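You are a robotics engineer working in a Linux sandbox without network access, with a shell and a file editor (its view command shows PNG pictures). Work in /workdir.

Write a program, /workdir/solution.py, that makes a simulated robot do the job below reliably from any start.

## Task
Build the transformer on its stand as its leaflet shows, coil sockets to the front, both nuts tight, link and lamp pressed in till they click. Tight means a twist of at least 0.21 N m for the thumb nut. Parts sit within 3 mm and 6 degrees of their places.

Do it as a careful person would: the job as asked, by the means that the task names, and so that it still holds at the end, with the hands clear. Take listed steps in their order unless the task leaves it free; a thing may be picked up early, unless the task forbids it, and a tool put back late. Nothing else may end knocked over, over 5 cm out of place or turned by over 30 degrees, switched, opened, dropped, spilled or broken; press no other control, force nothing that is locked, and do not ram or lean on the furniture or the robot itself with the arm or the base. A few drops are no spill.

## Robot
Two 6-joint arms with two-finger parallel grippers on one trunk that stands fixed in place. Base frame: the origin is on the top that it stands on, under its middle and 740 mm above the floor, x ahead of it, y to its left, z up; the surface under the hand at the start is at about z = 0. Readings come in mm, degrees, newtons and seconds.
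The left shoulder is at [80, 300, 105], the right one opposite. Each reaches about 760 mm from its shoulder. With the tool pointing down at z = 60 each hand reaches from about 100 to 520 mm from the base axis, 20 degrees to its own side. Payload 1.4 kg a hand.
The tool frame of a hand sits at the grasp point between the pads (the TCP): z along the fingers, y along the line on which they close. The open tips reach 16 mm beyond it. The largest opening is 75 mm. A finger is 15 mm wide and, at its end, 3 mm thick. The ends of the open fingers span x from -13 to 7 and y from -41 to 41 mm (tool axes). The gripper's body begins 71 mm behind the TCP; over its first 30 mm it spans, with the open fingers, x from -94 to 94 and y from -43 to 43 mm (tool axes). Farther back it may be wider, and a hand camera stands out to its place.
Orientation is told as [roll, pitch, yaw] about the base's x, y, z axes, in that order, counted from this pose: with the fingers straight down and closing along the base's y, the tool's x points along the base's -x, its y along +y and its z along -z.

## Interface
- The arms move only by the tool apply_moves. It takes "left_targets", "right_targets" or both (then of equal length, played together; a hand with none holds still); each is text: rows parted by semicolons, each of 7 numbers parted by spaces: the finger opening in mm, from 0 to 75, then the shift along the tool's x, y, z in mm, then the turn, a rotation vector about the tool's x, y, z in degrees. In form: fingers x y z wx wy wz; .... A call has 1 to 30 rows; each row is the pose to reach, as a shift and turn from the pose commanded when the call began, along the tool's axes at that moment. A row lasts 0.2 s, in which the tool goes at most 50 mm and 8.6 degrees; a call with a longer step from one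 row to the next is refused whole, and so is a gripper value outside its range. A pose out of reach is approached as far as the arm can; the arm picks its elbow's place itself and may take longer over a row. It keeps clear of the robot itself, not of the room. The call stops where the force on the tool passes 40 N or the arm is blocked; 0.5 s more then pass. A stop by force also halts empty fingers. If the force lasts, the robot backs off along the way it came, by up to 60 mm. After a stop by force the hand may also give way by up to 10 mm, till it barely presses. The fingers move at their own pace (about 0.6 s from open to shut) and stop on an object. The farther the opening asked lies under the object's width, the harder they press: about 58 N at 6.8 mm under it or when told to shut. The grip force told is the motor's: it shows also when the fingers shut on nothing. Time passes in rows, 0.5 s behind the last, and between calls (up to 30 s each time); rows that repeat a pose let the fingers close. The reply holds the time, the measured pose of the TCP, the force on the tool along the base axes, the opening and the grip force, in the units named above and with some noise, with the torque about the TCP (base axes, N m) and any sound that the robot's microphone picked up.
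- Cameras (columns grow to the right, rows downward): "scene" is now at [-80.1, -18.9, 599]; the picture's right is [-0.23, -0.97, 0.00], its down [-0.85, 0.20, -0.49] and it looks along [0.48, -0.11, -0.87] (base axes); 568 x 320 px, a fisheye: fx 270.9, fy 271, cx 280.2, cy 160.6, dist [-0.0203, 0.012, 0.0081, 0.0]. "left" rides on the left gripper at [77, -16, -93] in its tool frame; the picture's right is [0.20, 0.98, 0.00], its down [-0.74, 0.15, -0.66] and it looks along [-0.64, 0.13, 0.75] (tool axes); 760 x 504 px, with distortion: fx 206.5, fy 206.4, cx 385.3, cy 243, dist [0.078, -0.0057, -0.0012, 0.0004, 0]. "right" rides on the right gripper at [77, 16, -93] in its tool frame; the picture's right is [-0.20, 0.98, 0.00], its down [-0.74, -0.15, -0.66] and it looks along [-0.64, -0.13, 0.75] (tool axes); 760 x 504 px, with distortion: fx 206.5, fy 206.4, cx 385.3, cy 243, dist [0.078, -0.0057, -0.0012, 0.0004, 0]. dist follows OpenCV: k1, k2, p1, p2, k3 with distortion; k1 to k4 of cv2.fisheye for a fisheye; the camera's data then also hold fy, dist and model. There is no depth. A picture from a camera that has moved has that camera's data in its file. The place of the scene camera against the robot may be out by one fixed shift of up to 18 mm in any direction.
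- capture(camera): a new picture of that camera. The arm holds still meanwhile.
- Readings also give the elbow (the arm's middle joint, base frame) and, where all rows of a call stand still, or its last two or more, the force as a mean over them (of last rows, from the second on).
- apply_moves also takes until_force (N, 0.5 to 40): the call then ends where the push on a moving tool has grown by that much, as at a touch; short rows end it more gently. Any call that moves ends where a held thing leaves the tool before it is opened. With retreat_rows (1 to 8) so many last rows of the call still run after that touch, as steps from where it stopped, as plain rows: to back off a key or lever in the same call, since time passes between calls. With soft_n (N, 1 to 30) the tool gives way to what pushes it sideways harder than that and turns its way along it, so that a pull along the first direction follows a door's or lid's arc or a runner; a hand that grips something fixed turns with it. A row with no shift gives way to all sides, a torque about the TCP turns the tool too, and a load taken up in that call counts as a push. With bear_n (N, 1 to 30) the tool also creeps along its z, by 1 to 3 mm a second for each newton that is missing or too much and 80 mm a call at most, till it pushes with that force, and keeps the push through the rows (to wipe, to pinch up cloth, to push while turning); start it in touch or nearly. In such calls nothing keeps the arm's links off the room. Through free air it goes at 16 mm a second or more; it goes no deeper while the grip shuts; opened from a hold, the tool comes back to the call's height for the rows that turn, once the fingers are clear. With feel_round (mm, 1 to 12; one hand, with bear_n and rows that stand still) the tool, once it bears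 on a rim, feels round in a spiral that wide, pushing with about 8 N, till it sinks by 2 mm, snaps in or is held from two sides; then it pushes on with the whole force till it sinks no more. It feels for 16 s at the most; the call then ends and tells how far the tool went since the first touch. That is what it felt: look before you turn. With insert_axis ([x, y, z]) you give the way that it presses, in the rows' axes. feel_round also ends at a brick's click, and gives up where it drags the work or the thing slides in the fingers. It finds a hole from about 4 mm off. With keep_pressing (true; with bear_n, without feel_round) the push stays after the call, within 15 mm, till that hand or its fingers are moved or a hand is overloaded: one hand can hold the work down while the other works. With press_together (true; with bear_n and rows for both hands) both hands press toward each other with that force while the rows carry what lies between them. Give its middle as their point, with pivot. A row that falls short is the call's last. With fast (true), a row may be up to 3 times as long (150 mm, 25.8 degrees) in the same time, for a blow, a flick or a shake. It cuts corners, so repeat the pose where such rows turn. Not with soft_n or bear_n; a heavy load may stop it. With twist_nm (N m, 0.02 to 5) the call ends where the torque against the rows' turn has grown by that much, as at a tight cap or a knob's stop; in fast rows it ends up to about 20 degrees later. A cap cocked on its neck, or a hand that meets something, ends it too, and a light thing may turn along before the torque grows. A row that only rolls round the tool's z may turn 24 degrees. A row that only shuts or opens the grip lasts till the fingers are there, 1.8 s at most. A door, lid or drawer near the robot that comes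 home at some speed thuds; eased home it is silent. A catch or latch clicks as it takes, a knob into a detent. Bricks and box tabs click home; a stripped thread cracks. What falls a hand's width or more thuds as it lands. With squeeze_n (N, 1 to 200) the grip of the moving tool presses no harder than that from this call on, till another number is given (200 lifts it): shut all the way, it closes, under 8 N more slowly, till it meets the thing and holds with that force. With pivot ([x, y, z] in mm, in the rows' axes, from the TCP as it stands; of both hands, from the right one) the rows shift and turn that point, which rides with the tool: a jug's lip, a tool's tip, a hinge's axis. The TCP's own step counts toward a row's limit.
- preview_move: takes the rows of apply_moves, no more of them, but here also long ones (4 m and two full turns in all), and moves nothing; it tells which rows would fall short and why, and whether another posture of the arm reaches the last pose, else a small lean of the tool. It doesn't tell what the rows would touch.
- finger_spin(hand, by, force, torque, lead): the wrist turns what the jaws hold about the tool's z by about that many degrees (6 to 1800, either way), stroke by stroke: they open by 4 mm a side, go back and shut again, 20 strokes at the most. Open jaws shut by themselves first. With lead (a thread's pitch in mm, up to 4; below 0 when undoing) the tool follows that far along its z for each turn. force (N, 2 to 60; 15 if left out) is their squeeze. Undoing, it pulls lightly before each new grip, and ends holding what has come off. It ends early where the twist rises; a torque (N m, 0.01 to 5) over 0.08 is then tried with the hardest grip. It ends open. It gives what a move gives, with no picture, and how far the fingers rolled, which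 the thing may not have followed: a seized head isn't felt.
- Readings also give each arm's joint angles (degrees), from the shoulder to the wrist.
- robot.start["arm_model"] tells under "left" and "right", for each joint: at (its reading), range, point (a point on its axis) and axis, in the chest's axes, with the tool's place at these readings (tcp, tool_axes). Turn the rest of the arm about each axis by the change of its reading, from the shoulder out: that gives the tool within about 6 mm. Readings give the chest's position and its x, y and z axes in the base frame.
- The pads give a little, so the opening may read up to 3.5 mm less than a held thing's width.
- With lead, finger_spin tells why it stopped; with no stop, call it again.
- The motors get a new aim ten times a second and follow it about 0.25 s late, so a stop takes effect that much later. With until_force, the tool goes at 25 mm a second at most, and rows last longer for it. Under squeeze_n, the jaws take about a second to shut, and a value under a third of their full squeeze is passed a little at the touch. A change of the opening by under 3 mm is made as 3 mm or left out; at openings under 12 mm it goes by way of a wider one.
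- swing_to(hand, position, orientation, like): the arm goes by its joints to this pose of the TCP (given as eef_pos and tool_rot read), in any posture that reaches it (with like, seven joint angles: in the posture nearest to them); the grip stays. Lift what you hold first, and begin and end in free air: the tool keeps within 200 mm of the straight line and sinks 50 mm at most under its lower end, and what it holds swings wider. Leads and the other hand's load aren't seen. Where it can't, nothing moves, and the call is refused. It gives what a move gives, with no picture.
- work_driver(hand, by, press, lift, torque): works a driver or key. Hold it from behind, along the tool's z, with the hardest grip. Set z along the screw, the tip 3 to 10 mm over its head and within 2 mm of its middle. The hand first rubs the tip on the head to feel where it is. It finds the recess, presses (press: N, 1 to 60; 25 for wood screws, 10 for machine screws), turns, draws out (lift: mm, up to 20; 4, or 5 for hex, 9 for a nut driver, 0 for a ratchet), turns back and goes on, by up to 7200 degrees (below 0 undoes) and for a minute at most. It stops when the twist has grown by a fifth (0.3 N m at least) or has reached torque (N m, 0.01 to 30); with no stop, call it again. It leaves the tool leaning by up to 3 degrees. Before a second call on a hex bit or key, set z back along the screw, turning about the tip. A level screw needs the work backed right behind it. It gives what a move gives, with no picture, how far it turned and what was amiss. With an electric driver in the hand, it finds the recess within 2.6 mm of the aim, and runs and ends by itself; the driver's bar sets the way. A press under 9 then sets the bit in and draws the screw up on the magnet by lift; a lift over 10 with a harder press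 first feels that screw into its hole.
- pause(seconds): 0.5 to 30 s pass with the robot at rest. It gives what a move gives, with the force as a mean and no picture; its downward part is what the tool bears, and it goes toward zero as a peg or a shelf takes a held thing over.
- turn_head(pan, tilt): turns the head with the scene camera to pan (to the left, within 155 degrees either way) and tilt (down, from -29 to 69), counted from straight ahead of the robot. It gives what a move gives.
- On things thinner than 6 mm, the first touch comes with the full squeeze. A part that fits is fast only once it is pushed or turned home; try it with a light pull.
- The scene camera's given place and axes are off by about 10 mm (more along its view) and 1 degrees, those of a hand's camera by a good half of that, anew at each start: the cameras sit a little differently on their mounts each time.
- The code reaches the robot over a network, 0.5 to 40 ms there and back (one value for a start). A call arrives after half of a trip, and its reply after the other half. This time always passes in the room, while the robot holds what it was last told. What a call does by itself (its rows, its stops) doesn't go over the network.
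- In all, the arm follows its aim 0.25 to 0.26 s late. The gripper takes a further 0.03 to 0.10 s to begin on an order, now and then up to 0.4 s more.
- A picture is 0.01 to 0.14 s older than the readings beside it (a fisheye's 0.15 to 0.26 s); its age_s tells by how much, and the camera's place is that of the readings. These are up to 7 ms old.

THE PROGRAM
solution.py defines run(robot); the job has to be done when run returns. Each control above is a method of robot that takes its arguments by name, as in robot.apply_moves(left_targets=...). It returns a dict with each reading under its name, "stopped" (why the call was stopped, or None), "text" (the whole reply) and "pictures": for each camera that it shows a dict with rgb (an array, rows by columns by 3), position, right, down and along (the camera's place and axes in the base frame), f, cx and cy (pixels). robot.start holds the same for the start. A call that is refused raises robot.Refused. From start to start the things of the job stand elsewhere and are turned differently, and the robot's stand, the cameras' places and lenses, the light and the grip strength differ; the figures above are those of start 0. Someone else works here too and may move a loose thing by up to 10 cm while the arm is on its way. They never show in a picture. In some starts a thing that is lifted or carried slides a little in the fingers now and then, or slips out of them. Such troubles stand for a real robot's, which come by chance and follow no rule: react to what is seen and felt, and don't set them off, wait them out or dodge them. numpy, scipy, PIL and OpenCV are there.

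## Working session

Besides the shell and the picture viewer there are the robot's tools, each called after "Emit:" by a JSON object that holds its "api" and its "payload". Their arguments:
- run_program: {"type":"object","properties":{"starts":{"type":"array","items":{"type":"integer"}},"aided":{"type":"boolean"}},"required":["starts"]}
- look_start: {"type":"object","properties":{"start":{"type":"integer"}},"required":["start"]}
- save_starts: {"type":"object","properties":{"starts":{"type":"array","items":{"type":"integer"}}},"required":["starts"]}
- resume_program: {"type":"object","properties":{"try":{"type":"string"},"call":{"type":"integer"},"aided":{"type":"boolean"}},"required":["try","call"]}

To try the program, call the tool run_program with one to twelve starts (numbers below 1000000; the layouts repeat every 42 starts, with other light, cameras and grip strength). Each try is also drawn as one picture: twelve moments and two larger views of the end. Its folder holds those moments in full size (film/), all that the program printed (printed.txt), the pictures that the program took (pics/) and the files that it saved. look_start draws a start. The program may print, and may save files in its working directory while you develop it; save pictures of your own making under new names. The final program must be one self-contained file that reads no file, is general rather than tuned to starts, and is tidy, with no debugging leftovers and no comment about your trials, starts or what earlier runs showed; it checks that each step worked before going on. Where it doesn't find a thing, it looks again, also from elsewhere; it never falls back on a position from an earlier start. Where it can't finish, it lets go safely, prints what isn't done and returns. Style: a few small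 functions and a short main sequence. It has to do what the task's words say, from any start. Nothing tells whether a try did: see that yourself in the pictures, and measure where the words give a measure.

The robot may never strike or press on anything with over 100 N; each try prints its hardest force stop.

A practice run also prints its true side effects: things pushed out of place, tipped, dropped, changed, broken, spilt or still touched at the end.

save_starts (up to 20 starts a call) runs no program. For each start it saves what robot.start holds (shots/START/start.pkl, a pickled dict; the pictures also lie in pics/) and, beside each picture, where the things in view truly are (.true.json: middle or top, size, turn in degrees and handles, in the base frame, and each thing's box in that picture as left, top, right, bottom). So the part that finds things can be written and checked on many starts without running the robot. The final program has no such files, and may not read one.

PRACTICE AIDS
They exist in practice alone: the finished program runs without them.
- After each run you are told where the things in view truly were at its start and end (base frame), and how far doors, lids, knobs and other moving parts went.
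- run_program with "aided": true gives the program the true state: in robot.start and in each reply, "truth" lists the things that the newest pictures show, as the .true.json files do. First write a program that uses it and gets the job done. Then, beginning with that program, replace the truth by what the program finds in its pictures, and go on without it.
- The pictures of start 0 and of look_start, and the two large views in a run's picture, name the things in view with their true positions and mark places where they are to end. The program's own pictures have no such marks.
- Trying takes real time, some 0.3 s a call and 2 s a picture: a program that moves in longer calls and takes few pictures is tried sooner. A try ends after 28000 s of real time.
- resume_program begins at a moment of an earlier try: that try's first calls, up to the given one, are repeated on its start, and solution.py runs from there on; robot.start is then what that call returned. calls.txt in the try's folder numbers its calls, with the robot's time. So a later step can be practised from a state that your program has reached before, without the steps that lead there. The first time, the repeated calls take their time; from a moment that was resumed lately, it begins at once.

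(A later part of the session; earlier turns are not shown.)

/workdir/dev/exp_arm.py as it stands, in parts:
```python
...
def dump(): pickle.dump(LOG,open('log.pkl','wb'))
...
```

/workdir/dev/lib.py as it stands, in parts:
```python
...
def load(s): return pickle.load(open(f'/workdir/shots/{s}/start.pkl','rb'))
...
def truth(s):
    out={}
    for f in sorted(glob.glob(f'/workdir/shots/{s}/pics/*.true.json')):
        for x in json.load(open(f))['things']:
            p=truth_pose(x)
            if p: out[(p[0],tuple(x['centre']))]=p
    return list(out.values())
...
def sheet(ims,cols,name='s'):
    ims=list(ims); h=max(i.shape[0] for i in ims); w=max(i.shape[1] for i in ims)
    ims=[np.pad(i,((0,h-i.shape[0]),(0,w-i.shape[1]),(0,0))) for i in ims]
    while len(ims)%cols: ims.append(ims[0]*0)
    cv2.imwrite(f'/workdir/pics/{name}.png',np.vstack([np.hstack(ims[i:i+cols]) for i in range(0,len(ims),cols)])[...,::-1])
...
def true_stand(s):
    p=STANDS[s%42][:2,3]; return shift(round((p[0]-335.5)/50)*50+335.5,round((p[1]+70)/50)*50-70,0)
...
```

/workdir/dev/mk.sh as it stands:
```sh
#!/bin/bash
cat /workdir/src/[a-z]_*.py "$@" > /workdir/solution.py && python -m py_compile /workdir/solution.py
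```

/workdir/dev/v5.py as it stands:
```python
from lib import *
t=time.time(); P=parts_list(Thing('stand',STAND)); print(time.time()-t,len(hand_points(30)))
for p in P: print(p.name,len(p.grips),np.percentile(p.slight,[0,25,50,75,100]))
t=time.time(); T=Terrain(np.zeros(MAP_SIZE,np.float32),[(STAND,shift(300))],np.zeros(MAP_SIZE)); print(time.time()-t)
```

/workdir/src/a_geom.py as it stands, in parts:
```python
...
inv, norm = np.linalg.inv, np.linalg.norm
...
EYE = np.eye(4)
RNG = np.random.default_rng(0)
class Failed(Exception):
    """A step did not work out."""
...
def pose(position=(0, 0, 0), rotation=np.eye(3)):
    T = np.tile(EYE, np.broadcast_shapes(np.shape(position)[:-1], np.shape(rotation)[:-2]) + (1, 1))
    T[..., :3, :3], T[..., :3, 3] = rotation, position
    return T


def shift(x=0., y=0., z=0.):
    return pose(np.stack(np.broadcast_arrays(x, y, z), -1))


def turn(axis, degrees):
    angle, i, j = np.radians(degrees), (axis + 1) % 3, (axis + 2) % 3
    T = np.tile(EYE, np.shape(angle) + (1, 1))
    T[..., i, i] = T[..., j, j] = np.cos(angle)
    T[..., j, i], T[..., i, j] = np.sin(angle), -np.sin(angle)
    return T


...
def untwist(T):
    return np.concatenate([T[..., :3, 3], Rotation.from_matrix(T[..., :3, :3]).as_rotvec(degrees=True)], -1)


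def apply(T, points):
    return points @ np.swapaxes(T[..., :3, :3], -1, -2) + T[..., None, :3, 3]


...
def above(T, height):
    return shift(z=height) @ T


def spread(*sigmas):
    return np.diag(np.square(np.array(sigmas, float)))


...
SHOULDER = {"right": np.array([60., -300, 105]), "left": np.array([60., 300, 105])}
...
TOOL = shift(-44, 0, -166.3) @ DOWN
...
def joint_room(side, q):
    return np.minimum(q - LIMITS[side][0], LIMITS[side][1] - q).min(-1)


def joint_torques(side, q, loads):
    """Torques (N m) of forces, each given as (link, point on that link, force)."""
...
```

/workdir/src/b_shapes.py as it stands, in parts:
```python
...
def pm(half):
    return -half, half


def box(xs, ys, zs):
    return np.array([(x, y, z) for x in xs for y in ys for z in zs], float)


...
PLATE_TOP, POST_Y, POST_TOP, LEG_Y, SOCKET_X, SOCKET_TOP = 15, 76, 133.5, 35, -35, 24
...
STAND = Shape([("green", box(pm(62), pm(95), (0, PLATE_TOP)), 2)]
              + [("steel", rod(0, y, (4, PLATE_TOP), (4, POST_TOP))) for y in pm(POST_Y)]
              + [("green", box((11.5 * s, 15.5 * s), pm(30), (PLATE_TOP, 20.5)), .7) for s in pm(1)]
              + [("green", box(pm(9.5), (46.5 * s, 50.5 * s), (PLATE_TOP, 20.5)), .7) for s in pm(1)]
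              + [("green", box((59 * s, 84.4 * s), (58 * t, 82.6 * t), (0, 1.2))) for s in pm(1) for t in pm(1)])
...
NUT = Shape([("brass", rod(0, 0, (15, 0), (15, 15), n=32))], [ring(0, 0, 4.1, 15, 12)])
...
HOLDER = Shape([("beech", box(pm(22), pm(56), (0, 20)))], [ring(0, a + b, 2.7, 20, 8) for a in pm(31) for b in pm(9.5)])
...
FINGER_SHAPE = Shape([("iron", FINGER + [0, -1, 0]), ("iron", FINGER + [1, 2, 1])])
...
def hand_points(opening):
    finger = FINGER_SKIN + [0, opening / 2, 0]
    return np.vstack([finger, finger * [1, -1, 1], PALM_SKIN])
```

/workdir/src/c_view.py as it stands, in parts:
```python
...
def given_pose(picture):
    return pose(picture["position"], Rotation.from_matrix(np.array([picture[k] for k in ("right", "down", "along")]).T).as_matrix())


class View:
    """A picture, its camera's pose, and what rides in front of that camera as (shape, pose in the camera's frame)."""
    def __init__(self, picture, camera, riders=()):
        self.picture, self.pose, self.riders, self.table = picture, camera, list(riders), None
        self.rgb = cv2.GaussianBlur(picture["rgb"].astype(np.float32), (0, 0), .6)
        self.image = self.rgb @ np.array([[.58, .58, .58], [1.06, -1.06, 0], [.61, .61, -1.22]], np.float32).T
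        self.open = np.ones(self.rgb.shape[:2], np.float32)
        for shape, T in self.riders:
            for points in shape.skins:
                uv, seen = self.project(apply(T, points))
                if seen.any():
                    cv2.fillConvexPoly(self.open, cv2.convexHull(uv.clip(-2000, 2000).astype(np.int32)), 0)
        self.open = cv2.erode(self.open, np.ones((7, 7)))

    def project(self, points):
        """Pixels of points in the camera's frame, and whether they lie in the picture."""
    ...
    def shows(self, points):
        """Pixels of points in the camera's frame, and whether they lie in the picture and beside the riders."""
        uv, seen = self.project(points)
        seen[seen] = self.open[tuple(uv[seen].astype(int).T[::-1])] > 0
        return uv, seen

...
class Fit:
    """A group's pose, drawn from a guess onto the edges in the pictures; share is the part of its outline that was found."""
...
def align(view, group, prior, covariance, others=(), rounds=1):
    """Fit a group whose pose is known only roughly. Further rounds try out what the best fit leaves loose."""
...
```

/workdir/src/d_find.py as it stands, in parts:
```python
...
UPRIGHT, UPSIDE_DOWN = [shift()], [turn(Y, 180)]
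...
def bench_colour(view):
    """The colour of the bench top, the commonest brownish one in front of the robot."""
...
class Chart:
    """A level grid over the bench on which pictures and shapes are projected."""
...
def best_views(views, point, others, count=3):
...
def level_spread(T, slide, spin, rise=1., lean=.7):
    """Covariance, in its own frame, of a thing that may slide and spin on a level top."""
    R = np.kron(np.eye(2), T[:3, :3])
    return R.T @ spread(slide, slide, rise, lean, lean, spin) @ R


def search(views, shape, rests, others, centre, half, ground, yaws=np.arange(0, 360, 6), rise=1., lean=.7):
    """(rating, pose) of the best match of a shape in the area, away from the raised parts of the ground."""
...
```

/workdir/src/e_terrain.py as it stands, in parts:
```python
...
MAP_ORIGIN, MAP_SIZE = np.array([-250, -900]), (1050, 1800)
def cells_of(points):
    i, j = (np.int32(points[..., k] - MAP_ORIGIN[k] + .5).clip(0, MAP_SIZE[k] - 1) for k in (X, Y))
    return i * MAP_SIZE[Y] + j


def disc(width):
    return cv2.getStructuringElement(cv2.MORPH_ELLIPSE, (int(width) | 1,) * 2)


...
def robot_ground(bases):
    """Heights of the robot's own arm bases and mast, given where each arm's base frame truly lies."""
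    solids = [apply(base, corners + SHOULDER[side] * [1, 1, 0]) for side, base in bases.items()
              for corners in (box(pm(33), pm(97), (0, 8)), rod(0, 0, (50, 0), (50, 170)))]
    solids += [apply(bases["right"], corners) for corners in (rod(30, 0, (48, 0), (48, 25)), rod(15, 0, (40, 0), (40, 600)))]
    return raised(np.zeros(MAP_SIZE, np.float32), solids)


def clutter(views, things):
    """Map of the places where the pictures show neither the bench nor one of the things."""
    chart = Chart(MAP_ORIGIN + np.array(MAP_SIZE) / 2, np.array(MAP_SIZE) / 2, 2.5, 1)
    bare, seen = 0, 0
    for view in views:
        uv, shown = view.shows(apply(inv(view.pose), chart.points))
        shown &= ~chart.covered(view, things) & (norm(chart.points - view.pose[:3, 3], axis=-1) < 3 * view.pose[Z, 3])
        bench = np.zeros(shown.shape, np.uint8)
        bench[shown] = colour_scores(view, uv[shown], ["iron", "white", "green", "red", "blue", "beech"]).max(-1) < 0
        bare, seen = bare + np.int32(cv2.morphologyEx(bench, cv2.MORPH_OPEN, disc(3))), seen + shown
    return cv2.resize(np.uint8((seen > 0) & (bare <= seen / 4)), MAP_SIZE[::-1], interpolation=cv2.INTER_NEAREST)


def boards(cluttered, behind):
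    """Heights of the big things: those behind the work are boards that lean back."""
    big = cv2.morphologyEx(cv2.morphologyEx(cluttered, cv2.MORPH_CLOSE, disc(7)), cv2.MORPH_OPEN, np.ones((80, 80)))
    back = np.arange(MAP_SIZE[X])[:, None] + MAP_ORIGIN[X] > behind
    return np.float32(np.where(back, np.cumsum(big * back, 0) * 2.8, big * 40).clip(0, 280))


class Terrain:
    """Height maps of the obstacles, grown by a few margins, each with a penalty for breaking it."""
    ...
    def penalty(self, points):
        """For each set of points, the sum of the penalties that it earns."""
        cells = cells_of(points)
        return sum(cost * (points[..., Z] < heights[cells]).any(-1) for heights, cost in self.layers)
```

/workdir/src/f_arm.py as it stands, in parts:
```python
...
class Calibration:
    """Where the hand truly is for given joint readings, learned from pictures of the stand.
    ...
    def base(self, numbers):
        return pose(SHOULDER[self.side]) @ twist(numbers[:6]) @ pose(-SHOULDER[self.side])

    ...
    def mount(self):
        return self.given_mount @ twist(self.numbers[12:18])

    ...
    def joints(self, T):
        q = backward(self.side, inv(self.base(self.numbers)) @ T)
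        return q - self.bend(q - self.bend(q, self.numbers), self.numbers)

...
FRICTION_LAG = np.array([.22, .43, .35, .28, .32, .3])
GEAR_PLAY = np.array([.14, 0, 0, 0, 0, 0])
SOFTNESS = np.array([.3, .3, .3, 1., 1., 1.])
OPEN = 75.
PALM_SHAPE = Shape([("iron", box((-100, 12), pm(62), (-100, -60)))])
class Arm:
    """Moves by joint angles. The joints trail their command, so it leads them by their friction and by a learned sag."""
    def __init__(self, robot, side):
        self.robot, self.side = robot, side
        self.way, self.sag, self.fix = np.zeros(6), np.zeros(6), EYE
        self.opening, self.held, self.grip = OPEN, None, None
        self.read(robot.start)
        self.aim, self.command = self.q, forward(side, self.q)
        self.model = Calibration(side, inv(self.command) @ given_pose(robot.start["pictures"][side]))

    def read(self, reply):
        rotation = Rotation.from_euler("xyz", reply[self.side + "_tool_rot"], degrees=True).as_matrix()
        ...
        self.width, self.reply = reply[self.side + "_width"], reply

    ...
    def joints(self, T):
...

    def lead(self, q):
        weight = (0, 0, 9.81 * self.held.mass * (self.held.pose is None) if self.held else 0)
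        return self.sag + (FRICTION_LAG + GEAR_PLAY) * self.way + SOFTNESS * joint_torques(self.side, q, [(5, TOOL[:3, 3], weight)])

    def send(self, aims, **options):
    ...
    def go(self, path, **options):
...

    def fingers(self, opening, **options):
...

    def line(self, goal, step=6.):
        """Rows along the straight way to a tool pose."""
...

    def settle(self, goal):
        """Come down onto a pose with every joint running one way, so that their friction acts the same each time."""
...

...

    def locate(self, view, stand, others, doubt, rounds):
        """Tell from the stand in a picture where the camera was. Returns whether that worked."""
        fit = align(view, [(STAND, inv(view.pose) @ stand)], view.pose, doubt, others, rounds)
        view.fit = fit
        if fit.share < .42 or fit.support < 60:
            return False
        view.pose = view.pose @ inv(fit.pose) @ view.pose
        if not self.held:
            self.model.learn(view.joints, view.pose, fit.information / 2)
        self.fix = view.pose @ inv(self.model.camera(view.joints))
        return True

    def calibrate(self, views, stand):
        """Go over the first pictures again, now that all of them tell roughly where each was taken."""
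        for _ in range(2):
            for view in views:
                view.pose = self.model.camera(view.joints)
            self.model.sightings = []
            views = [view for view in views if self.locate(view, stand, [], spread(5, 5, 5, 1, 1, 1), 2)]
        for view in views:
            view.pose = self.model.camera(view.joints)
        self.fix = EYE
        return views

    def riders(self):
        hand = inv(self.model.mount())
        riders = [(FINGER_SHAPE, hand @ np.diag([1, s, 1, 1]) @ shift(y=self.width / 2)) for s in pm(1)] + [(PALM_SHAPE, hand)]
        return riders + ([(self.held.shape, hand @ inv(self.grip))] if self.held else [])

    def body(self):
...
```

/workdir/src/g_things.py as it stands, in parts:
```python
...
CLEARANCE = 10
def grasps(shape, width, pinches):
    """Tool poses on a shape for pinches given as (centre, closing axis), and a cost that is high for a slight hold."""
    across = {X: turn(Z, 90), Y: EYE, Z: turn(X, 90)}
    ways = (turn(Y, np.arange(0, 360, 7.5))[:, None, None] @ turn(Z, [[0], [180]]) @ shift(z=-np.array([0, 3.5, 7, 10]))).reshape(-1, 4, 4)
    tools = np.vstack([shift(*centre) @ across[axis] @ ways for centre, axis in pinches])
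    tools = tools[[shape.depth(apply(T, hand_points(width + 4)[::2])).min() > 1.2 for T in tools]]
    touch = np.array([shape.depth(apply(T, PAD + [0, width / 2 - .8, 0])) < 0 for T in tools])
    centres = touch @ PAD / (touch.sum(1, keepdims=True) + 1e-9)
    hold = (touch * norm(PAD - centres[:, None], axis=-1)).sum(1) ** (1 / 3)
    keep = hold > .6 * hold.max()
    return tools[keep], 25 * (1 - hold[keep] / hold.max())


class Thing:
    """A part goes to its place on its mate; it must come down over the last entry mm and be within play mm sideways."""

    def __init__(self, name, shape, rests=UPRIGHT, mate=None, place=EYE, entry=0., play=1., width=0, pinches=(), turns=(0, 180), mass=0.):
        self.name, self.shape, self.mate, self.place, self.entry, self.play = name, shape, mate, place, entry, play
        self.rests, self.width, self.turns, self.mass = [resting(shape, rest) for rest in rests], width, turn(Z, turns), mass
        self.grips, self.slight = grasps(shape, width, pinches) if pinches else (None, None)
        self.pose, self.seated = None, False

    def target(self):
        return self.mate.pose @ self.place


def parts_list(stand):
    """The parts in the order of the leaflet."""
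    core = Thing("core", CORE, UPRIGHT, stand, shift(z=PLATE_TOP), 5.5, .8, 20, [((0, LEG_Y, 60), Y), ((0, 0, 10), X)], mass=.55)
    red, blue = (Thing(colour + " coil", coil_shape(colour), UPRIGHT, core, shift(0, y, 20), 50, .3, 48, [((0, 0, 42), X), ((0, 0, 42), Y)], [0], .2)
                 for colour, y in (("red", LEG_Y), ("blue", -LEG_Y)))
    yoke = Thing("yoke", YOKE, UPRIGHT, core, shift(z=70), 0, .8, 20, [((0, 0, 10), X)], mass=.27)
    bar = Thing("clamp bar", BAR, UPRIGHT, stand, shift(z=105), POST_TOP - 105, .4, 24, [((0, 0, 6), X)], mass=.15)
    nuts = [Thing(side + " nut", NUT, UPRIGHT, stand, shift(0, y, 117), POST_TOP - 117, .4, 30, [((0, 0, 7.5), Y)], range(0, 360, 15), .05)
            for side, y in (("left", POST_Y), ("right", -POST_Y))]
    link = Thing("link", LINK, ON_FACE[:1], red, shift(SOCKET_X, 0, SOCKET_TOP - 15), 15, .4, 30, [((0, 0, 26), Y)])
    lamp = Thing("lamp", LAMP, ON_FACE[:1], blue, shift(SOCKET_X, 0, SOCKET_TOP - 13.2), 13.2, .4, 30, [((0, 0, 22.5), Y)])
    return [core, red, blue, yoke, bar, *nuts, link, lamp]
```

```bash
cd /workdir && python - <<'E'
def sub(f,a,b,n=1):
    s=open(f).read(); assert a in s,(f,a); open(f,'w').write(s.replace(a,b,n))
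sub('src/c_view.py','''        self.picture, self.pose, self.riders, self.table = picture, camera, list(riders), None
''','''        self.picture, self.pose, self.riders, self.table = picture, camera, [], None
''')
sub('src/c_view.py','''        for shape, T in self.riders:
            for points in shape.skins:
                uv, seen = self.project(apply(T, points))
                if seen.any():
                    cv2.fillConvexPoly(self.open, cv2.convexHull(uv.clip(-2000, 2000).astype(np.int32)), 0)
        self.open = cv2.erode(self.open, np.ones((7, 7)))
''','''        for shape, T in riders:
            self.add_rider(shape, T)

    def add_rider(self, shape, T):
        self.riders.append((shape, T))
        for points in shape.skins:
            uv, seen = self.project(apply(T, points))
            if seen.any():
                outline = cv2.convexHull(uv.clip(-2000, 2000).astype(np.int32))
                cv2.polylines(cv2.fillConvexPoly(self.open, outline, 0), [outline], True, 0, 7)
''')
sub('src/c_view.py',"self.open = np.ones(self.rgb.shape[:2], np.float32)","self.open = np.ones(self.rgb.shape[:2], np.uint8)")
sub('src/f_arm.py','''        weight = (0, 0, 9.81 * self.held.mass * (self.held.pose is None) if self.held else 0)
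        return self.sag + (FRICTION_LAG + GEAR_PLAY) * self.way + SOFTNESS * joint_torques(self.side, q, [(5, TOOL[:3, 3], weight)])
''','''        bearing = SOFTNESS * joint_torques(self.side, q, [(5, TOOL[:3, 3], (0, 0, self.load))])
        return self.sag + (FRICTION_LAG + GEAR_PLAY) * self.way + bearing
''')
sub('src/f_arm.py','self.opening, self.held, self.grip = OPEN, None, None','self.opening, self.held, self.grip, self.load = OPEN, None, None, 0.')
sub('src/f_arm.py','''        riders = [(FINGER_SHAPE, hand @ np.diag([1, s, 1, 1]) @ shift(y=self.width / 2)) for s in pm(1)] + [(PALM_SHAPE, hand)]
        return riders + ([(self.held.shape, hand @ inv(self.grip))] if self.held else [])
''','''        return [(FINGER_SHAPE, hand @ np.diag([1, s, 1, 1]) @ shift(y=self.width / 2)) for s in pm(1)] + [(PALM_SHAPE, hand)]

    def see_grip(self, view):
        """Measure how the held thing lies in the fingers."""
        tool, shape = view.pose @ inv(self.model.mount()), self.held.shape
        fit = align(view, [(shape, inv(self.grip))], tool, spread(1.2, .6, 1.2, 1, 2, 1))
        before = self.grip
        if fit.share > .3:
            self.grip = self.grip @ inv(fit.pose) @ tool
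        note("grip", round(fit.share, 2), untwist(inv(self.grip) @ before))
        view.add_rider(shape, inv(view.pose) @ tool @ inv(self.grip))
''')
sub('src/f_arm.py','''    def locate(self, view, stand, others, doubt, rounds):
        """Tell from the stand in a picture where the camera was. Returns whether that worked."""
        fit = align(view, [(STAND, inv(view.pose) @ stand)], view.pose, doubt, others, rounds)''','''    def locate(self, view, fixed, others, doubt, rounds):
        """Tell from the fixed things in a picture where the camera was. Returns whether that worked."""
        fit = align(view, [(shape, inv(view.pose) @ T) for shape, T in fixed], view.pose, doubt, others, rounds)''')
sub('src/f_arm.py','self.locate(view, stand, [], spread','self.locate(view, [(STAND, stand)], [], spread')
sub('src/g_things.py','entry=0., play=1., width=0','entry=0., span=0., width=0')
sub('src/g_things.py','self.entry, self.play = name, shape, mate, place, entry, play','self.entry, self.span = name, shape, mate, place, entry, span')
sub('src/g_things.py','5.5, .8, 20','5.5, 30, 20'); sub('src/g_things.py','50, .3, 48','50, 14, 48'); sub('src/g_things.py','0, .8, 20','0, 20, 20')
sub('src/g_things.py','105, .4, 24','105, POST_Y, 24'); sub('src/g_things.py','117, .4, 30','117, 0, 30'); sub('src/g_things.py','15, .4, 30','15, 9.5, 30'); sub('src/g_things.py','13.2, .4, 30','13.2, 9.5, 30')
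sub('src/g_things.py','it must come down over the last entry mm and be within play mm sideways','it comes down over the last entry mm and must fit at span mm to either side')
E
cat > src/h_cell.py <<'E'


class Cell:
    """What is known about the bench, and the two arms that work on it."""

    def __init__(self, robot):
        self.robot, self.stand, self.holder = robot, Thing("stand", STAND), Thing("holder", HOLDER)
        self.parts = parts_list(self.stand)
        self.things = [self.stand, self.holder] + self.parts
        self.arms = {side: Arm(robot, side) for side in ("right", "left")}
        self.ground, self.bench, self.views = robot_ground(dict.fromkeys(self.arms, EYE)), {}, []
        self.litter = self.bare = np.zeros(MAP_SIZE, np.uint8)
        self.stand.pose, self.stand.seated = self.find_stand(), True
        self.ground = np.maximum(self.ground, boards(self.litter + 1, self.stand.pose[X, 3] + 170) - 40)

    def find_stand(self):
        picture = self.robot.start["pictures"]["scene"]
        for pan in (-15, -45, 20, None):
            view = View(picture, given_pose(picture))
            view.table = bench_colour(view)
            rating, T = search([view], STAND, UPRIGHT, [], np.array([330, 0]), (200, 500), self.ground, np.arange(-45, 46, 5), 8)
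            if rating > .2:
                return shift(*T[:2, 3]) @ turn(Z, untwist(T)[5])
            if pan is not None:
                self.robot.turn_head(pan=pan, tilt=58)
                picture = self.robot.capture(camera="scene")["pictures"]["scene"]
        raise Failed("the stand is nowhere in sight")

    def known(self, *left_out, seated=(True, False)):
        return [(t.shape, t.pose) for t in self.things if t.pose is not None and t not in left_out and t.seated in seated]

    def terrain(self, *left_out, floor=0):
        return Terrain(np.maximum(self.ground, floor), self.known(*left_out), self.litter)

    def look(self, arm, rounds=1):
        view, stand = arm.capture(), self.stand.pose
        view.table = self.bench[arm.side] = self.bench[arm.side] if arm.side in self.bench else bench_colour(view)
        if not arm.model.sightings:
            rating, T = search([view], STAND, UPRIGHT, [], stand[:3, 3], 130, self.ground, np.arange(-45, 46, 5), 12, 4)
            view.pose = stand @ inv(T) @ view.pose if rating > .15 else view.pose
        if arm.held:
            arm.see_grip(view)
        doubt = arm.model.doubt(arm.q) * (6 if arm.held else 2 * rounds)
        view.located = arm.locate(view, self.known(seated=[True]), self.known(seated=[False]), doubt, rounds)
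        note("look", arm, view)
        return view

    def track(self, view, thing, slide, spin):
        """Measure anew where a thing is that is known to within so many mm and degrees. Returns whether it was there."""
        others = self.known(thing)
        fit = align(view, [(thing.shape, EYE)], thing.pose, level_spread(thing.pose, slide, spin, slide / 3, .4), others)
        note("track", thing.name, round(fit.share, 2), round(fit.support), untwist(inv(thing.pose) @ fit.pose))
        if fit.share > .35:
            thing.pose = fit.pose
        return fit.share > .35

    def viewpoints(self, arm, target, terrain):
        """Many raised postures that face the target, with their cameras' poses."""
        bearing = np.degrees(np.arctan2(*(target - SHOULDER[arm.side])[1::-1]))
        q = RNG.uniform([bearing - 50, -45, 35, -40, -30, -105], [bearing + 50, 45, 120, 10, 30, 105], (6000, 6))
        q[:, 3] += 180 - q[:, 1] - q[:, 2]
        tools = arm.model.tool(q)
        keep = np.flatnonzero((joint_room(arm.side, q) > 6) & (tools[:, Z, 3] > 150) & (tools[:, Z, 3] < 260) & (tools[:, X, 3] > 130))[:500]
        keep = keep[terrain.penalty(apply(above(tools[keep], -30), hand_points(OPEN)[::4])) == 0]
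        return q[keep], tools[keep] @ arm.model.mount()

    def survey(self, arm, count):
        """Look at the stand and the bench round it from postures that also teach the most about the arm."""
        terrain, middle = self.terrain(floor=75), self.stand.pose[:3, 3]
        q, cameras = self.viewpoints(arm, middle, terrain)
        lens = View(self.robot.start["pictures"][arm.side], EYE, arm.riders())
        cells = Chart(middle - [40, 0, 0], (240, 360), 30, 0).points.reshape(-1, 3)
        stand, bench = (sight_of(lens, cameras, points) for points in (apply(self.stand.pose, STAND.corners), cells))
        stand = stand.mean(1) ** .5 * (stand > 0).mean(1) ** 3
        unseen, views = np.ones(len(cells)), []
        for _ in range(count):
            lesson = np.linalg.slogdet(arm.model.doubt(q) / Calibration.NOISE.diagonal())[1] if views else 30
            gain = (lesson + 4) * stand + 40 * (bench * unseen).mean(1) * bool(views) - abs(q - arm.q).max(1) / 60
            best = gain.argmax()
            arm.travel(q[best], terrain)
            views.append(self.look(arm, 3))
            unseen, stand[best] = unseen * (1 - .8 * bench[best]), 0
        views = arm.calibrate(views, self.stand.pose)
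        if len(views) < 4:
            raise Failed(f"the {arm.side} hand's camera does not find the stand")
        self.views += views

    def map_ground(self):
        bases = {side: arm.model.base(arm.model.numbers) for side, arm in self.arms.items()}
        cluttered, self.bare = clutter(self.views, self.known())
        self.ground = np.maximum(robot_ground(bases), boards(cluttered, self.stand.pose[X, 3] + 150))
        self.litter = cv2.dilate(cv2.morphologyEx(cluttered, cv2.MORPH_OPEN, disc(8)), disc(6))

    def park(self, arm):
        goal = np.array([60. if arm.side == "left" else -60, -10, 85, 78, 0, 0])
        if abs(arm.q - goal).max() > 5:
            arm.travel(goal, self.terrain(floor=40))

    def travel(self, arm, tool):
        for other in self.arms.values():
            if other is not arm:
                self.park(other)
        arm.travel(arm.model.joints(tool), self.terrain())


def sight_of(lens, cameras, points):
    """How well each camera pose would show each point, from 0 to 1."""
    local = apply(inv(cameras), points)
    return lens.shows(local)[1] * np.minimum(1, 300 ** 2 * cameras[:, None, Z, 3] / norm(local, axis=-1) ** 3)
E
cat > src/i_plan.py <<'E'


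# ---------------------------------------------------------------- choosing a hand and a grip

LIFT, STANDOFF, STROKE = 45., 12., 80.


def effort(arm, thing, stages, grips, terrain):
    """Cost of holding a thing by each grip (columns) through each series of poses (rows), the last of them in free air."""
    tools = stages[:, None] @ grips[:, None]
    cost = np.where(tools[:, :, 0, Z, Z] < -.15, 10 * (1 + tools[:, :, 0, Z, Z]), np.inf)
    ok = np.isfinite(cost)
    room = joint_room(arm.side, arm.model.joints(tools[ok])).min(-1)
    cost[ok] += np.where(room > 2, 25 * np.exp(-room.clip(0) / 8), np.inf)
    ok, hand = np.isfinite(cost), hand_points(thing.width + CLEARANCE).astype(np.float32)
    cost[ok] += np.concatenate([terrain.penalty(apply(np.float32(part[:, :-1]), hand)).max(-1, initial=0)
                                for part in np.array_split(tools[ok], 1 + ok.sum() // 100)])
    return np.where(cost < 1000, cost, np.inf)


def lifted(poses):
    return np.stack([poses, above(poses, LIFT)], 1)


def arrival(thing):
    """The poses that a thing goes through at its place."""
    target = thing.target()
    if thing.shape is NUT:
        stages = [above(target, thing.entry) @ turn(Z, -angle) for angle in (0, STROKE / 2, STROKE)]
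    else:
        stages = [target]
    return np.array(stages + [above(target, thing.entry + STANDOFF)]) @ thing.turns[:, None]


def free_spots(cell, thing, terrain, count=120):
    """Poses in which the thing could be put down on a bare part of the bench."""
    n = 20 * count
    places = RNG.uniform((140, -380), (450, 200), (n, 2))
    spots = shift(*places.T) @ turn(Z, RNG.uniform(0, 360, n)) @ np.array(thing.rests)[RNG.integers(len(thing.rests), size=n)]
    points = apply(above(spots, 1.1), np.vstack(thing.shape.skins)[::3])
    return spots[(terrain.penalty(points) == 0) & (cell.bare.ravel()[cells_of(points)].mean(1) > .9)][:count]


def plan(cell, thing):
    """An arm, a grip, and None or a spot to put the thing down on for a new grip. May turn the thing's pose into an equal one."""
    terrain, arms, options = cell.terrain(thing), list(cell.arms.values()), []
    picks = [effort(arm, thing, lifted(thing.pose @ thing.turns), thing.grips, terrain) + thing.slight for arm in arms]
    puts = [effort(arm, thing, arrival(thing), thing.grips, terrain) for arm in arms]
    for arm, pick, put in zip(arms, picks, puts):
        cost = pick.min(0) + put.min(0)
        k = cost.argmin()
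        options.append((cost[k], arm, thing.turns[pick[:, k].argmin()], thing.turns[put[:, k].argmin()], thing.grips[k], None))
    if min(option[0] for option in options) > 55:
        spots = free_spots(cell, thing, terrain)
        onward = np.min([via(arm, thing, spots, put.min(0) + thing.slight, terrain)[0] for arm, put in zip(arms, puts)], 0)
        for arm, pick in zip(arms, picks):
            cost, grip = via(arm, thing, spots, pick.min(0), terrain)
            cost = cost + np.minimum(onward, 500)
            k = grip[cost.argmin()]
            options.append((cost.min(), arm, thing.turns[pick[:, k].argmin()], EYE, thing.grips[k], spots[cost.argmin()]))
    cost, arm, first, last, grip, spot = min(options, key=lambda option: option[0])
    note("plan", thing.name, [round(o[0]) if np.isfinite(o[0]) else -1 for o in options], arm.side, (last @ grip)[:3, 1:].T.ravel(), None if spot is None else spot[:2, 3])
    if not np.isfinite(cost):
        raise Failed(f"no grip on the {thing.name} is within reach")
    thing.pose = thing.pose @ first @ inv(last)
    return arm, last @ grip, spot


def via(arm, thing, spots, costs, terrain):
    """For each spot, the cost and number of the best grip there, given the grips' costs elsewhere."""
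    good = np.argsort(costs)[:40]
    total = effort(arm, thing, lifted(spots), thing.grips[good], terrain) + costs[good]
    return total.min(1), good[total.argmin(1)]
E
cat > src/j_skills.py <<'E'


# ---------------------------------------------------------------- picking and placing

def pick(cell, arm, thing, grip):
    arm.opening = min(OPEN, thing.width + 25)
    cell.travel(arm, above(thing.pose @ grip, LIFT))
    cell.track(cell.look(arm), thing, 3, 3)
    arm.opening = thing.width + CLEARANCE
    arm.settle(above(thing.pose @ grip, 22))
    cell.track(cell.look(arm), thing, 1.5, 1.5)
    arm.settle(above(thing.pose @ grip, 2))
    arm.settle(thing.pose @ grip)
    note("at", untwist(inv(thing.pose @ grip) @ arm.tool()))
    grip = inv(thing.pose) @ arm.tool()
    arm.fingers(0)
    note("width", arm.width)
    if not -4.5 < arm.width - thing.width < 2:
        raise Failed(f"the fingers missed the {thing.name}")
    arm.held, arm.grip, thing.pose, arm.load = thing, grip, None, 9.81 * thing.mass
    arm.go(arm.line(above(arm.tool(), LIFT), 9))
    cell.look(arm)


def line_up(cell, arm, aim, height):
    """Bring the held thing to that height over the pose that aim() tells, as the camera sees it."""
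    thing = arm.held
    ends = box([0], pm(thing.span), [0])
    for k in range(6):
        view = cell.look(arm)
        if thing.mate is not cell.stand and aim == thing.target:
            cell.track(view, thing.mate, .5, .5)
        goal = above(aim(), height)
        miss = apply(arm.tool() @ inv(arm.grip), ends) - apply(goal, ends)
        note("miss", miss.ravel())
        if norm(miss[:, :2], axis=1).max() < .25 + .05 * k and abs(miss[:, Z]).max() < 1:
            return
        arm.settle(goal @ arm.grip)


def lower(arm, goal, push=2.5):
    """Go straight down to the goal or onto what is in the way. Returns the height that is left."""
    height = arm.tool()[Z, 3] - goal[Z, 3]
    while height > -push:
        height = max(height - 7, -push)
        arm.go(arm.line(above(goal, height), 3.5), free=False)
        left = arm.tool()[Z, 3] - goal[Z, 3]
        note("lower", round(height, 1), (arm.tool() - goal)[:3, 3], arm.reply[arm.side + "_contact_force"])
        if left - height > 2.5:
            break
    return left


def let_go(cell, arm):
    thing = arm.held
    thing.pose, arm.held, arm.load = arm.tool() @ inv(arm.grip), None, 0.
    arm.go([arm.q], free=False)
    arm.fingers(thing.width + CLEARANCE)
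    arm.go(arm.line(above(arm.tool(), 28)))
    cell.track(cell.look(arm), thing, 1.5, 1.5)


def put_down(cell, arm, spot):
    cell.travel(arm, above(spot, LIFT) @ arm.grip)
    cell.look(arm)
    arm.settle(above(spot, 6) @ arm.grip)
    lower(arm, spot @ arm.grip)
    let_go(cell, arm)


def seat(cell, arm):
    thing = arm.held
    cell.travel(arm, above(thing.target(), thing.entry + STANDOFF) @ arm.grip)
    for attempt in range(5):
        line_up(cell, arm, thing.target, thing.entry + 3)
        if lower(arm, thing.target() @ arm.grip) < 2:
            break
        arm.go(arm.line(above(thing.target(), thing.entry + 6) @ arm.grip))
    else:
        raise Failed(f"the {thing.name} does not go into its place")
    let_go(cell, arm)
    note("seated", thing.name, untwist(inv(thing.target()) @ thing.pose))
    thing.seated = True


def fetch(cell, thing):
    """Returns the arm that holds the thing by a grip that suits its place."""
    for _ in range(4):
        arm, grip, spot = plan(cell, thing)
        pick(cell, arm, thing, grip)
        if spot is None:
            return arm
        put_down(cell, arm, spot)
    raise Failed(f"no grip on the {thing.name} suits its place")
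E
python - <<'E'
def sub(f,a,b,n=1):
    s=open(f).read(); assert a in s,(f,a); open(f,'w').write(s.replace(a,b,n))
sub('/workdir/src/e_terrain.py','''    return cv2.resize(np.uint8((seen > 0) & (bare <= seen / 4)), MAP_SIZE[::-1], interpolation=cv2.INTER_NEAREST)''',
'''    return [cv2.resize(np.uint8(m), MAP_SIZE[::-1], interpolation=cv2.INTER_NEAREST) for m in ((seen > 0) & (bare <= seen / 4), bare > seen / 2)]''')
sub('/workdir/src/e_terrain.py','"""Map of the places where the pictures show neither the bench nor one of the things."""','"""Maps of the places where the pictures show something unknown, and of those where they show the bare bench."""')
E
cat > src/z_dev.py <<'E'


# ---- development only
import pickle, time, io, os, traceback
np.set_printoptions(precision=2, suppress=True, linewidth=170)
LOG, TEXT, LOUD = [], [], {"plan", "seated", "!"}
def note(kind, *a):
    if kind == "move":
        arm, want, cmd, options = a
        LOG.append((kind, arm.side, want, cmd, arm.q, arm.sag, arm.way, arm.tool(), options, {k: v for k, v in arm.reply.items() if k not in ("pictures", "truth")}, arm.load))
        t = arm.reply["text"]
        extra = [l for l in t.split("\n") if not l.startswith(("left_", "right_", "clock", "chest", "head", "left joints", "right joints"))]
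        if extra: note("!", extra)
    elif kind == "look":
        arm, view = a
        LOG.append((kind, arm.side, view.picture, view.pose, view.table, arm.q, arm.width, arm.model.mount(), view.located, view.fit.share, view.fit.support,
                    (arm.held.name, arm.grip) if arm.held else None, [(t.name, t.pose) for t in CELL[0].things if t.pose is not None] if CELL else []))
        TEXT.append(f"look {sum(l[0] == 'look' for l in LOG) - 1} {arm.side} {view.fit.share:.2f} {view.fit.support:.0f} fix {(arm.tool() - arm.model.tool(arm.q))[:3, 3]}")
    else:
        LOG.append((kind,) + a)
        TEXT.append(" ".join(str(x) for x in (kind,) + a))
        if kind in LOUD: print(TEXT[-1])
CELL = []
class Counted:
    def __init__(self, robot): self._r, self.n, self.start, self.Refused, self.truth = robot, 0, robot.start, robot.Refused, {}
    def __getattr__(self, name):
        f = getattr(self._r, name)
        def call(**k):
            self.n += 1
            r = f(**k); self.last = r
            return r
        return call
def checkpoint(cell, label):
    shapes = {id(v): k for k, v in globals().items() if isinstance(v, Shape)}
    class P(pickle.Pickler):
        def persistent_id(self, o):
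            if isinstance(o, type) and globals().get(o.__name__) is o and o.__module__ == Cell.__module__: return ("class", o.__name__)
            if o is cell.robot: return ("robot",)
            if isinstance(o, Thing): return ("thing", o.name)
            if isinstance(o, Shape) and id(o) in shapes: return ("class", shapes[id(o)])
            if isinstance(o, View): return ("view", o.picture, o.pose, o.riders, o.table)
    state = {t.name: {k: v for k, v in t.__dict__.items() if k in ("pose", "seated", "done", "doubt")} for t in cell.things}
    d = dict(cell.__dict__)
    for k in ("ground", "litter", "bare"): d[k] = cv2.imencode(".png", np.uint16(d[k] * 10))[1]
    with open(f"ck_{label}.pkl", "wb") as f: P(f).dump((cell.robot.n, state, d, cell.robot.start if "pictures" in cell.robot.start else None))
    print("ck", label, cell.robot.n); TEXT.append(f"ck {label} {cell.robot.n}")
def restore(robot, path):
    stand = Thing("stand", STAND); things = {t.name: t for t in [stand, Thing("holder", HOLDER)] + parts_list(stand)}
    class U(pickle.Unpickler):
        def persistent_load(self, p):
            if p[0] == "class": return globals()[p[1]]
            if p[0] == "robot": return robot
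            if p[0] == "thing": return things[p[1]]
            v = View(p[1], p[2], p[3]); v.table = p[4]; return v
    robot.n, state, d, robot.start = U(open(path, "rb")).load()
    for k, v in state.items(): things[k].__dict__.update(v)
    cell = Cell.__new__(Cell); cell.__dict__.update(d)
    for k in ("ground", "litter", "bare"): setattr(cell, k, (cv2.imdecode(d[k], -1) / 10).astype(np.float32 if k == "ground" else np.uint8))
    return cell
def truth_pose(x):
    n = x['name']; c = x.get('centre'); y = x.get('yaw', 0)
    kind = [k for k in ('core', 'coil', 'yoke', 'bar', 'nut', 'link', 'lamp', 'holder') if k in n.split()]
    if not kind: return None
    kind = kind[0]; T = pose(c) @ turn(2, y - 90)
    if kind == 'coil': return n.split()[0], pose((c[0], c[1], c[2] - 23)) @ turn(2, y + 90) @ shift(10.5, 0, 0)
    if x['tilt'] > 45: T = T @ turn(1, 90)
    T = T @ shift(0, 0, -x['size'][2] / 2)
    if kind == 'nut': T[2, 3] -= .5
    return kind, T
def session(robot, body):
    resumed = robot.start["clock"] > 1; robot = Counted(robot)
    try:
        if resumed: CELL.append(restore(robot, open("/workdir/dev/resume.txt").read().strip()))
        body(robot, CELL[0] if resumed else None)
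    except Exception:
        print(traceback.format_exc()[-700:])
    finally:
        pickle.dump(LOG, open('log.pkl', 'wb')); open("notes.txt", "w").write("\n".join(TEXT))
E
cat > dev/x_aided.py <<'E'
def from_truth(cell):
    seen = {}
    for x in cell.robot.start["truth"] + cell.robot.seen:
        p = truth_pose(x)
        if p: seen[p[0], tuple(x['centre'])] = p
    ys = np.array([-70, -120, -170, -270]); S = cell.stand.pose
    true = shift(335.5 if S[0, 3] > 305 else 286, ys[abs(ys - S[1, 3]).argmin()]); 
    W = cell.arms["right"].model.base(cell.arms["right"].model.numbers)
    for kind, T in seen.values():
        t = next(t for t in cell.things if kind in t.name.split() and t.pose is None)
        guess = W @ T
        near = best_views(cell.views, guess[:3, 3], cell.known())
        fits = [Fit(near, [(t.shape, EYE)], g, g, level_spread(g, 8, 5), cell.known(), (12, 8, 5, 3, 2, 2)) for g in (guess, S @ inv(true) @ T)]
        f = max(fits, key=lambda f: f.share); t.pose = f.pose
        note("init", t.name, round(f.share, 2), (f.pose - S @ inv(true) @ T)[:3, 3])
def start_up(robot):
    robot.seen = []
    cell = Cell(robot); CELL.append(cell)
    cap = robot._r.capture
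    def capture(**k):
        robot.n += 1; r = cap(**k); robot.seen += r.get("truth", []); return r
    robot.capture = capture
    for side, n in (("left", 7), ("right", 8)):
        cell.survey(cell.arms[side], n); cell.park(cell.arms[side])
        print(np.array([l[9] for l in LOG if l[0] == "look" and l[1] == side]))
    from_truth(cell); cell.map_ground(); checkpoint(cell, "survey")
    return cell
E
cat > dev/x1.py <<'E'
def body(robot, cell):
    cell = cell or start_up(robot)
    for thing in cell.parts[:5]:
        if not thing.seated:
            seat(cell, fetch(cell, thing)); checkpoint(cell, thing.name.split()[0])
def run(robot): session(robot, body)
E
dev/mk.sh dev/x_aided.py dev/x1.py && cat dev/fake.py
```

```text
import sys,pickle
exec(compile(open('/workdir/solution.py').read(),'/workdir/solution.py','exec'))
class Fake:
    def __init__(s,n): s.start=pickle.load(open(f'/workdir/shots/{n}/start.pkl','rb')); s.start['text']=''; s.start['stopped']=None
    def apply_moves(s,**k): print(len(list(k.values())[0].split(';')),end=' '); return s.start
    def capture(s,camera): return s.start
    def pause(s,**k): return s.start
run(Fake(int(sys.argv[1])))
```

```bash
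cd /workdir/dev && cat > v6.py <<'E'
from lib import *
import lib
OUT=[]
def note(*a): OUT.append(a)
lib.note=note
for s in map(int,sys.argv[1:]):
    class R: start=load(s)
    Cell.find_stand=lambda self: true_stand(s)
    c=Cell(R); c.bare=c.bare+1
    c.ground=np.maximum(robot_ground(dict.fromkeys(c.arms,EYE)),boards(((np.arange(1050)[:,None]-250>c.stand.pose[0,3]+189)&(np.arange(1800)-900>c.stand.pose[1,3]-170)).astype(np.uint8),c.stand.pose[0,3]+150))
    for k,T in truth(s):
        t=next(t for t in c.things if k in t.name.split() and t.pose is None); t.pose=T
    t0=time.time(); line=[]
    for t in c.parts:
        if t.pose is None: line.append(t.name+' unseen')
        else:
            try:
                arm,g,spot=plan(c,t); o=OUT[-1]; line.append(f'{t.name.split()[0]} {o[2]} {arm.side[0]}{np.degrees(np.arccos(-g[2,2])):.0f}'+('R' if spot is not None else ''))
            except Failed as e: line.append(f'{t.name} FAIL {OUT[-1][2]}')
        t.pose=t.target(); t.seated=True
    print(s,c.stand.pose[1,3],'; '.join(line),round(time.time()-t0))
E
export OMP_NUM_THREADS=1 OPENBLAS_NUM_THREADS=1; python v6.py 0 1 2 3 4 5 > o1.txt & python v6.py 6 11 16 21 31 36 > o2.txt; wait; cat o1.txt o2.txt
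```

```text
0 -70.0 core [51, 27] l38; red [-1, 33] l15; blue [16, 52] r15; yoke [17, -1] r15; clamp bar FAIL [-1, -1, -1, -1]; left [-1, -1, 512, 504] l0R; right [21, -1] r0; link FAIL [-1, -1, -1, -1]; lamp FAIL [-1, -1, -1, -1] 4
1 -270.0 core [28, -1] r52; red [18, -1] r8; blue [17, -1] r8; yoke [17, -1] r15; clamp bar FAIL [-1, -1, -1, -1]; left [21, -1] r0; right [20, -1] r0; link [51, -1] r45; lamp FAIL [-1, -1, -1, -1] 3
2 -70.0 core [27, 39] r52; red [-1, -1, 30, 33] r7R; blue [34, 52] r38; yoke [17, -1] r15; clamp bar FAIL [-1, -1, -1, -1]; left [-1, -1, -1, 504] l0R; right [20, -1] r0; link [60, -1, -1, -1] r45; lamp [-1, -1, 504, 505] r98R 5
3 -70.0 core [27, 27] r52; red [20, 23] r8; blue [26, 69] r8; yoke [14, -1] r15; clamp bar FAIL [-1, -1, -1, -1]; left [-1, -1, -1, 525] l0R; right [21, -1] r0; link FAIL [-1, -1, -1, -1]; lamp [-1, -1, 504, 515] r98R 4
4 -70.0 core [27, 42] r52; red [-1, -1, 29, 32] r22R; blue [13, 52] r15; yoke [15, 21] r15; clamp bar FAIL [-1, -1, -1, -1]; left [-1, -1, 518, 504] l0R; right [20, -1] r0; link [59, -1, -1, -1] r45; lamp FAIL [-1, -1, -1, -1] 5
5 -70.0 core [31, 28] l52; red [20, 23] r8; blue [16, 52] r15; yoke [15, -1] r15; clamp bar FAIL [-1, -1, -1, -1]; left nut FAIL [-1, -1, -1, -1]; right [21, -1] r0; link [60, -1, -1, -1] r45; lamp [-1, -1, 504, -1] r98R 5
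6 -270.0 core [29, -1] r52; red coil unseen; blue [17, -1] r8; yoke [18, -1] r15; clamp bar FAIL [-1, -1, -1, -1]; left [25, -1] r0; right [20, -1] r0; link [60, -1, -1, -1] r45; lamp [-1, -1, 504, -1] r98R 4
11 -120.0 core [-1, 28] l52; red [33, 35] r8; blue [12, 52] r15; yoke [16, -1] r15; clamp bar FAIL [-1, -1, -1, -1]; left [-1, -1, 510, -1] r0R; right [20, -1] r0; link [62, -1, -1, -1] r45; lamp [-1, -1, 550, -1] r90R 4
16 -70.0 core [29, 27] l52; red [20, 23] r8; blue [-1, -1, 21, 20] l15R; yoke [18, -1] r15; clamp bar FAIL [-1, -1, -1, -1]; left [-1, -1, -1, 504] l0R; right [22, -1] r0; link FAIL [-1, -1, -1, -1]; lamp FAIL [-1, -1, -1, -1] 5
21 -70.0 core [89, 39] l38; red [30, 27] l38; blue [37, 94] r0; yoke [14, -1] r15; clamp bar FAIL [-1, -1, -1, -1]; left [-1, -1, 559, 504] l0R; right [20, -1] r0; link FAIL [-1, -1, -1, -1]; lamp [-1, -1, 504, 522] r98R 4
31 -70.0 core [27, 28] r52; red [-1, -1, 29, 32] r7R; blue [13, 52] r15; yoke [15, -1] r15; clamp bar FAIL [-1, -1, -1, -1]; left [-1, -1, -1, 512] l0R; right [30, -1] r0; link [59, -1, -1, -1] r45; lamp [-1, -1, 505, -1] r98R 5
36 -270.0 core [28, -1] r52; red [19, 26] r0; blue [17, -1] r7; yoke [28, -1] r22; clamp bar FAIL [-1, -1, -1, -1]; left [23, -1] r0; right [20, -1] r0; link [50, -1] r45; lamp [-1, -1, 508, -1] r98R 4
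```

```bash
cd /workdir/dev && sed -i 's/np.array(\[0, 3.5, 7, 10\])/np.array([0, 4, 8, 10.5, 12.5, 14.5])/' ../src/g_things.py && python v5.py && export OMP_NUM_THREADS=1 OPENBLAS_NUM_THREADS=1; python v6.py 0 1 2 3 4 5 > o1.txt & python v6.py 6 11 16 21 31 36 > o2.txt; wait; cat o1.txt o2.txt
```

```text
2.7054967880249023 2336
core 723 [0.   2.63 5.85 8.02 9.88]
red coil 657 [0.   3.87 5.19 6.83 9.86]
blue coil 657 [0.   3.87 5.19 6.83 9.86]
yoke 520 [0.   1.45 3.83 6.23 9.84]
clamp bar 448 [0.   1.39 4.18 6.75 9.96]
left nut 576 [0.   1.12 1.41 3.37 6.46]
right nut 576 [0.   1.12 1.41 3.37 6.46]
link 576 [0.   1.65 2.97 5.34 8.21]
lamp 576 [0.   0.6  1.98 4.76 7.05]
0.2805671691894531
0 -70.0 core [52, 27] l52; red [-1, 34] l15; blue [16, 53] r15; yoke [15, -1] r22; clamp [-1, -1, -1, 538] l15R; left [10, 10] l30; right [10, 13] r23; link [35, -1] r75; lamp FAIL [-1, -1, -1, -1] 6
1 -270.0 core [28, -1] r52; red [18, -1] r8; blue [17, -1] r8; yoke [17, -1] r15; clamp [36, -1] r15; left [10, -1] r30; right [10, -1] r30; link [25, -1] r45; lamp FAIL [-1, -1, -1, -1] 5
2 -70.0 core [26, 38] r52; red [-1, -1, 30, 35] r7R; blue [22, 53] r45; yoke [17, -1] r15; clamp bar FAIL [-1, -1, -1, -1]; left [10, 10] l30; right [10, 19] r23; link [26, -1] r45; lamp [34, 28] l52 5
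3 -70.0 core [26, 26] l68; red [20, 24] r8; blue [26, 62] r8; yoke [14, -1] r22; clamp [43, -1] r22; left [13, 10] l30; right [11, 24] r23; link FAIL [-1, -1, -1, -1]; lamp [29, 28] l52 4
4 -70.0 core [26, 42] r52; red [-1, -1, 28, 35] r22R; blue [13, 53] r15; yoke [15, 15] l23; clamp [47, -1] r23; left [10, 10] r30; right [10, -1] r23; link [25, -1] r45; lamp FAIL [-1, -1, -1, -1] 5
5 -70.0 core [25, 27] r68; red [20, 23] r8; blue [16, 52] r15; yoke [14, -1] r23; clamp [54, -1] r23; left [10, 10] l30; right [11, 13] r23; link [26, -1] r45; lamp [29, -1] r68 4
6 -270.0 core [28, -1] r52; red coil unseen; blue [17, -1] r8; yoke [18, -1] r15; clamp [36, -1] r15; left [10, -1] r30; right [10, -1] r22; link [26, -1] r45; lamp [-1, -1, 31, -1] r90R 4
11 -120.0 core [-1, 27] l52; red [33, 35] r8; blue [12, 52] r15; yoke [14, -1] r22; clamp [27, -1] r30; left [10, 10] r30; right [11, -1] r23; link [28, -1] r45; lamp [-1, 64, 73, 69] l52 5
16 -70.0 core [25, 25] r68; red [20, 23] r8; blue [-1, -1, 21, 20] l15R; yoke [18, -1] r15; clamp bar FAIL [-1, -1, -1, -1]; left [10, 10] r30; right [11, 16] r30; link [-1, -1, 36, -1] r112R; lamp FAIL [-1, -1, -1, -1] 7
21 -70.0 core [90, 40] l38; red [30, 27] l38; blue [37, 94] r0; yoke [14, -1] r23; clamp [37, -1] r30; left [10, 10] r30; right [10, -1] r23; link FAIL [-1, -1, -1, -1]; lamp [38, -1] r68 4
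31 -70.0 core [26, 28] r52; red [-1, -1, 30, 32] r22R; blue [13, 53] r15; yoke [15, -1] r15; clamp [56, -1, 521, -1] r23; left [11, 10] l30; right [13, 58] r45; link [25, -1] r45; lamp [22, -1] r52 5
36 -270.0 core [28, -1] r52; red [19, 25] r0; blue [17, -1] r7; yoke [20, -1] r23; clamp [39, -1] r15; left [12, -1] r30; right [10, -1] r30; link [24, -1] r45; lamp [-1, -1, 33, -1] r98R 4
```

```bash
cd /workdir/dev && cat > v7.py <<'E'
from lib import *
import lib
lib.note=lambda *a:None
ims=[]
for a in sys.argv[1:]:
    s,name=a.split(':'); s=int(s)
    class R: start=load(s)
    Cell.find_stand=lambda self: true_stand(s)
    c=Cell(R); c.bare=c.bare+1
    c.ground=np.maximum(robot_ground(dict.fromkeys(c.arms,EYE)),boards(((np.arange(1050)[:,None]-250>c.stand.pose[0,3]+189)&(np.arange(1800)-900>c.stand.pose[1,3]-170)).astype(np.uint8),c.stand.pose[0,3]+150))
    for k,T in truth(s):
        t=next(t for t in c.things if k in t.name.split() and t.pose is None); t.pose=T
    for t in c.parts:
        if name in t.name.split(): break
        t.pose=t.target(); t.seated=True
    ter=c.terrain(t)
    for arm in c.arms.values():
        p=effort(arm,t,lifted(t.pose@t.turns),t.grips,ter); u=effort(arm,t,arrival(t),t.grips,ter)
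        print(a,arm.side,t.pose[:3,3],'pick',np.isfinite(p).sum(),p.min(),'put',np.isfinite(u).sum(),u.min())
    top=c.terrain().top[250:850,300:1150]
    ims.append(cv2.applyColorMap(np.uint8(np.sqrt(top/150).clip(0,1)*255),cv2.COLORMAP_VIRIDIS)[::-1,::-1,::-1])
sheet(ims,2)
E
python v7.py 0:lamp 1:lamp 4:lamp 3:link 2:bar 16:bar
```

```text
0:lamp right [ 317.72 -320.05    8.  ] pick 0 inf put 22 13.052801777022767
0:lamp left [ 317.72 -320.05    8.  ] pick 0 inf put 64 13.345403408777614
1:lamp right [ 191.35 -288.5     8.  ] pick 0 inf put 16 14.118523078395285
1:lamp left [ 191.35 -288.5     8.  ] pick 0 inf put 0 inf
4:lamp right [ 435.98 -323.13    8.  ] pick 0 inf put 22 13.052801777022767
4:lamp left [ 435.98 -323.13    8.  ] pick 0 inf put 64 13.345403408777614
3:link right [ 338.66 -179.61    6.  ] pick 0 inf put 54 12.989333176813696
3:link left [ 338.66 -179.61    6.  ] pick 0 inf put 78 13.06539422383961
2:bar right [478. -71.   0.] pick 0 inf put 108 12.443035363386599
2:bar left [478. -71.   0.] pick 0 inf put 54 12.349941606135278
16:bar right [449.  12.   0.] pick 0 inf put 108 12.443035363386599
16:bar left [449.  12.   0.] pick 0 inf put 54 12.349941606135278
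```

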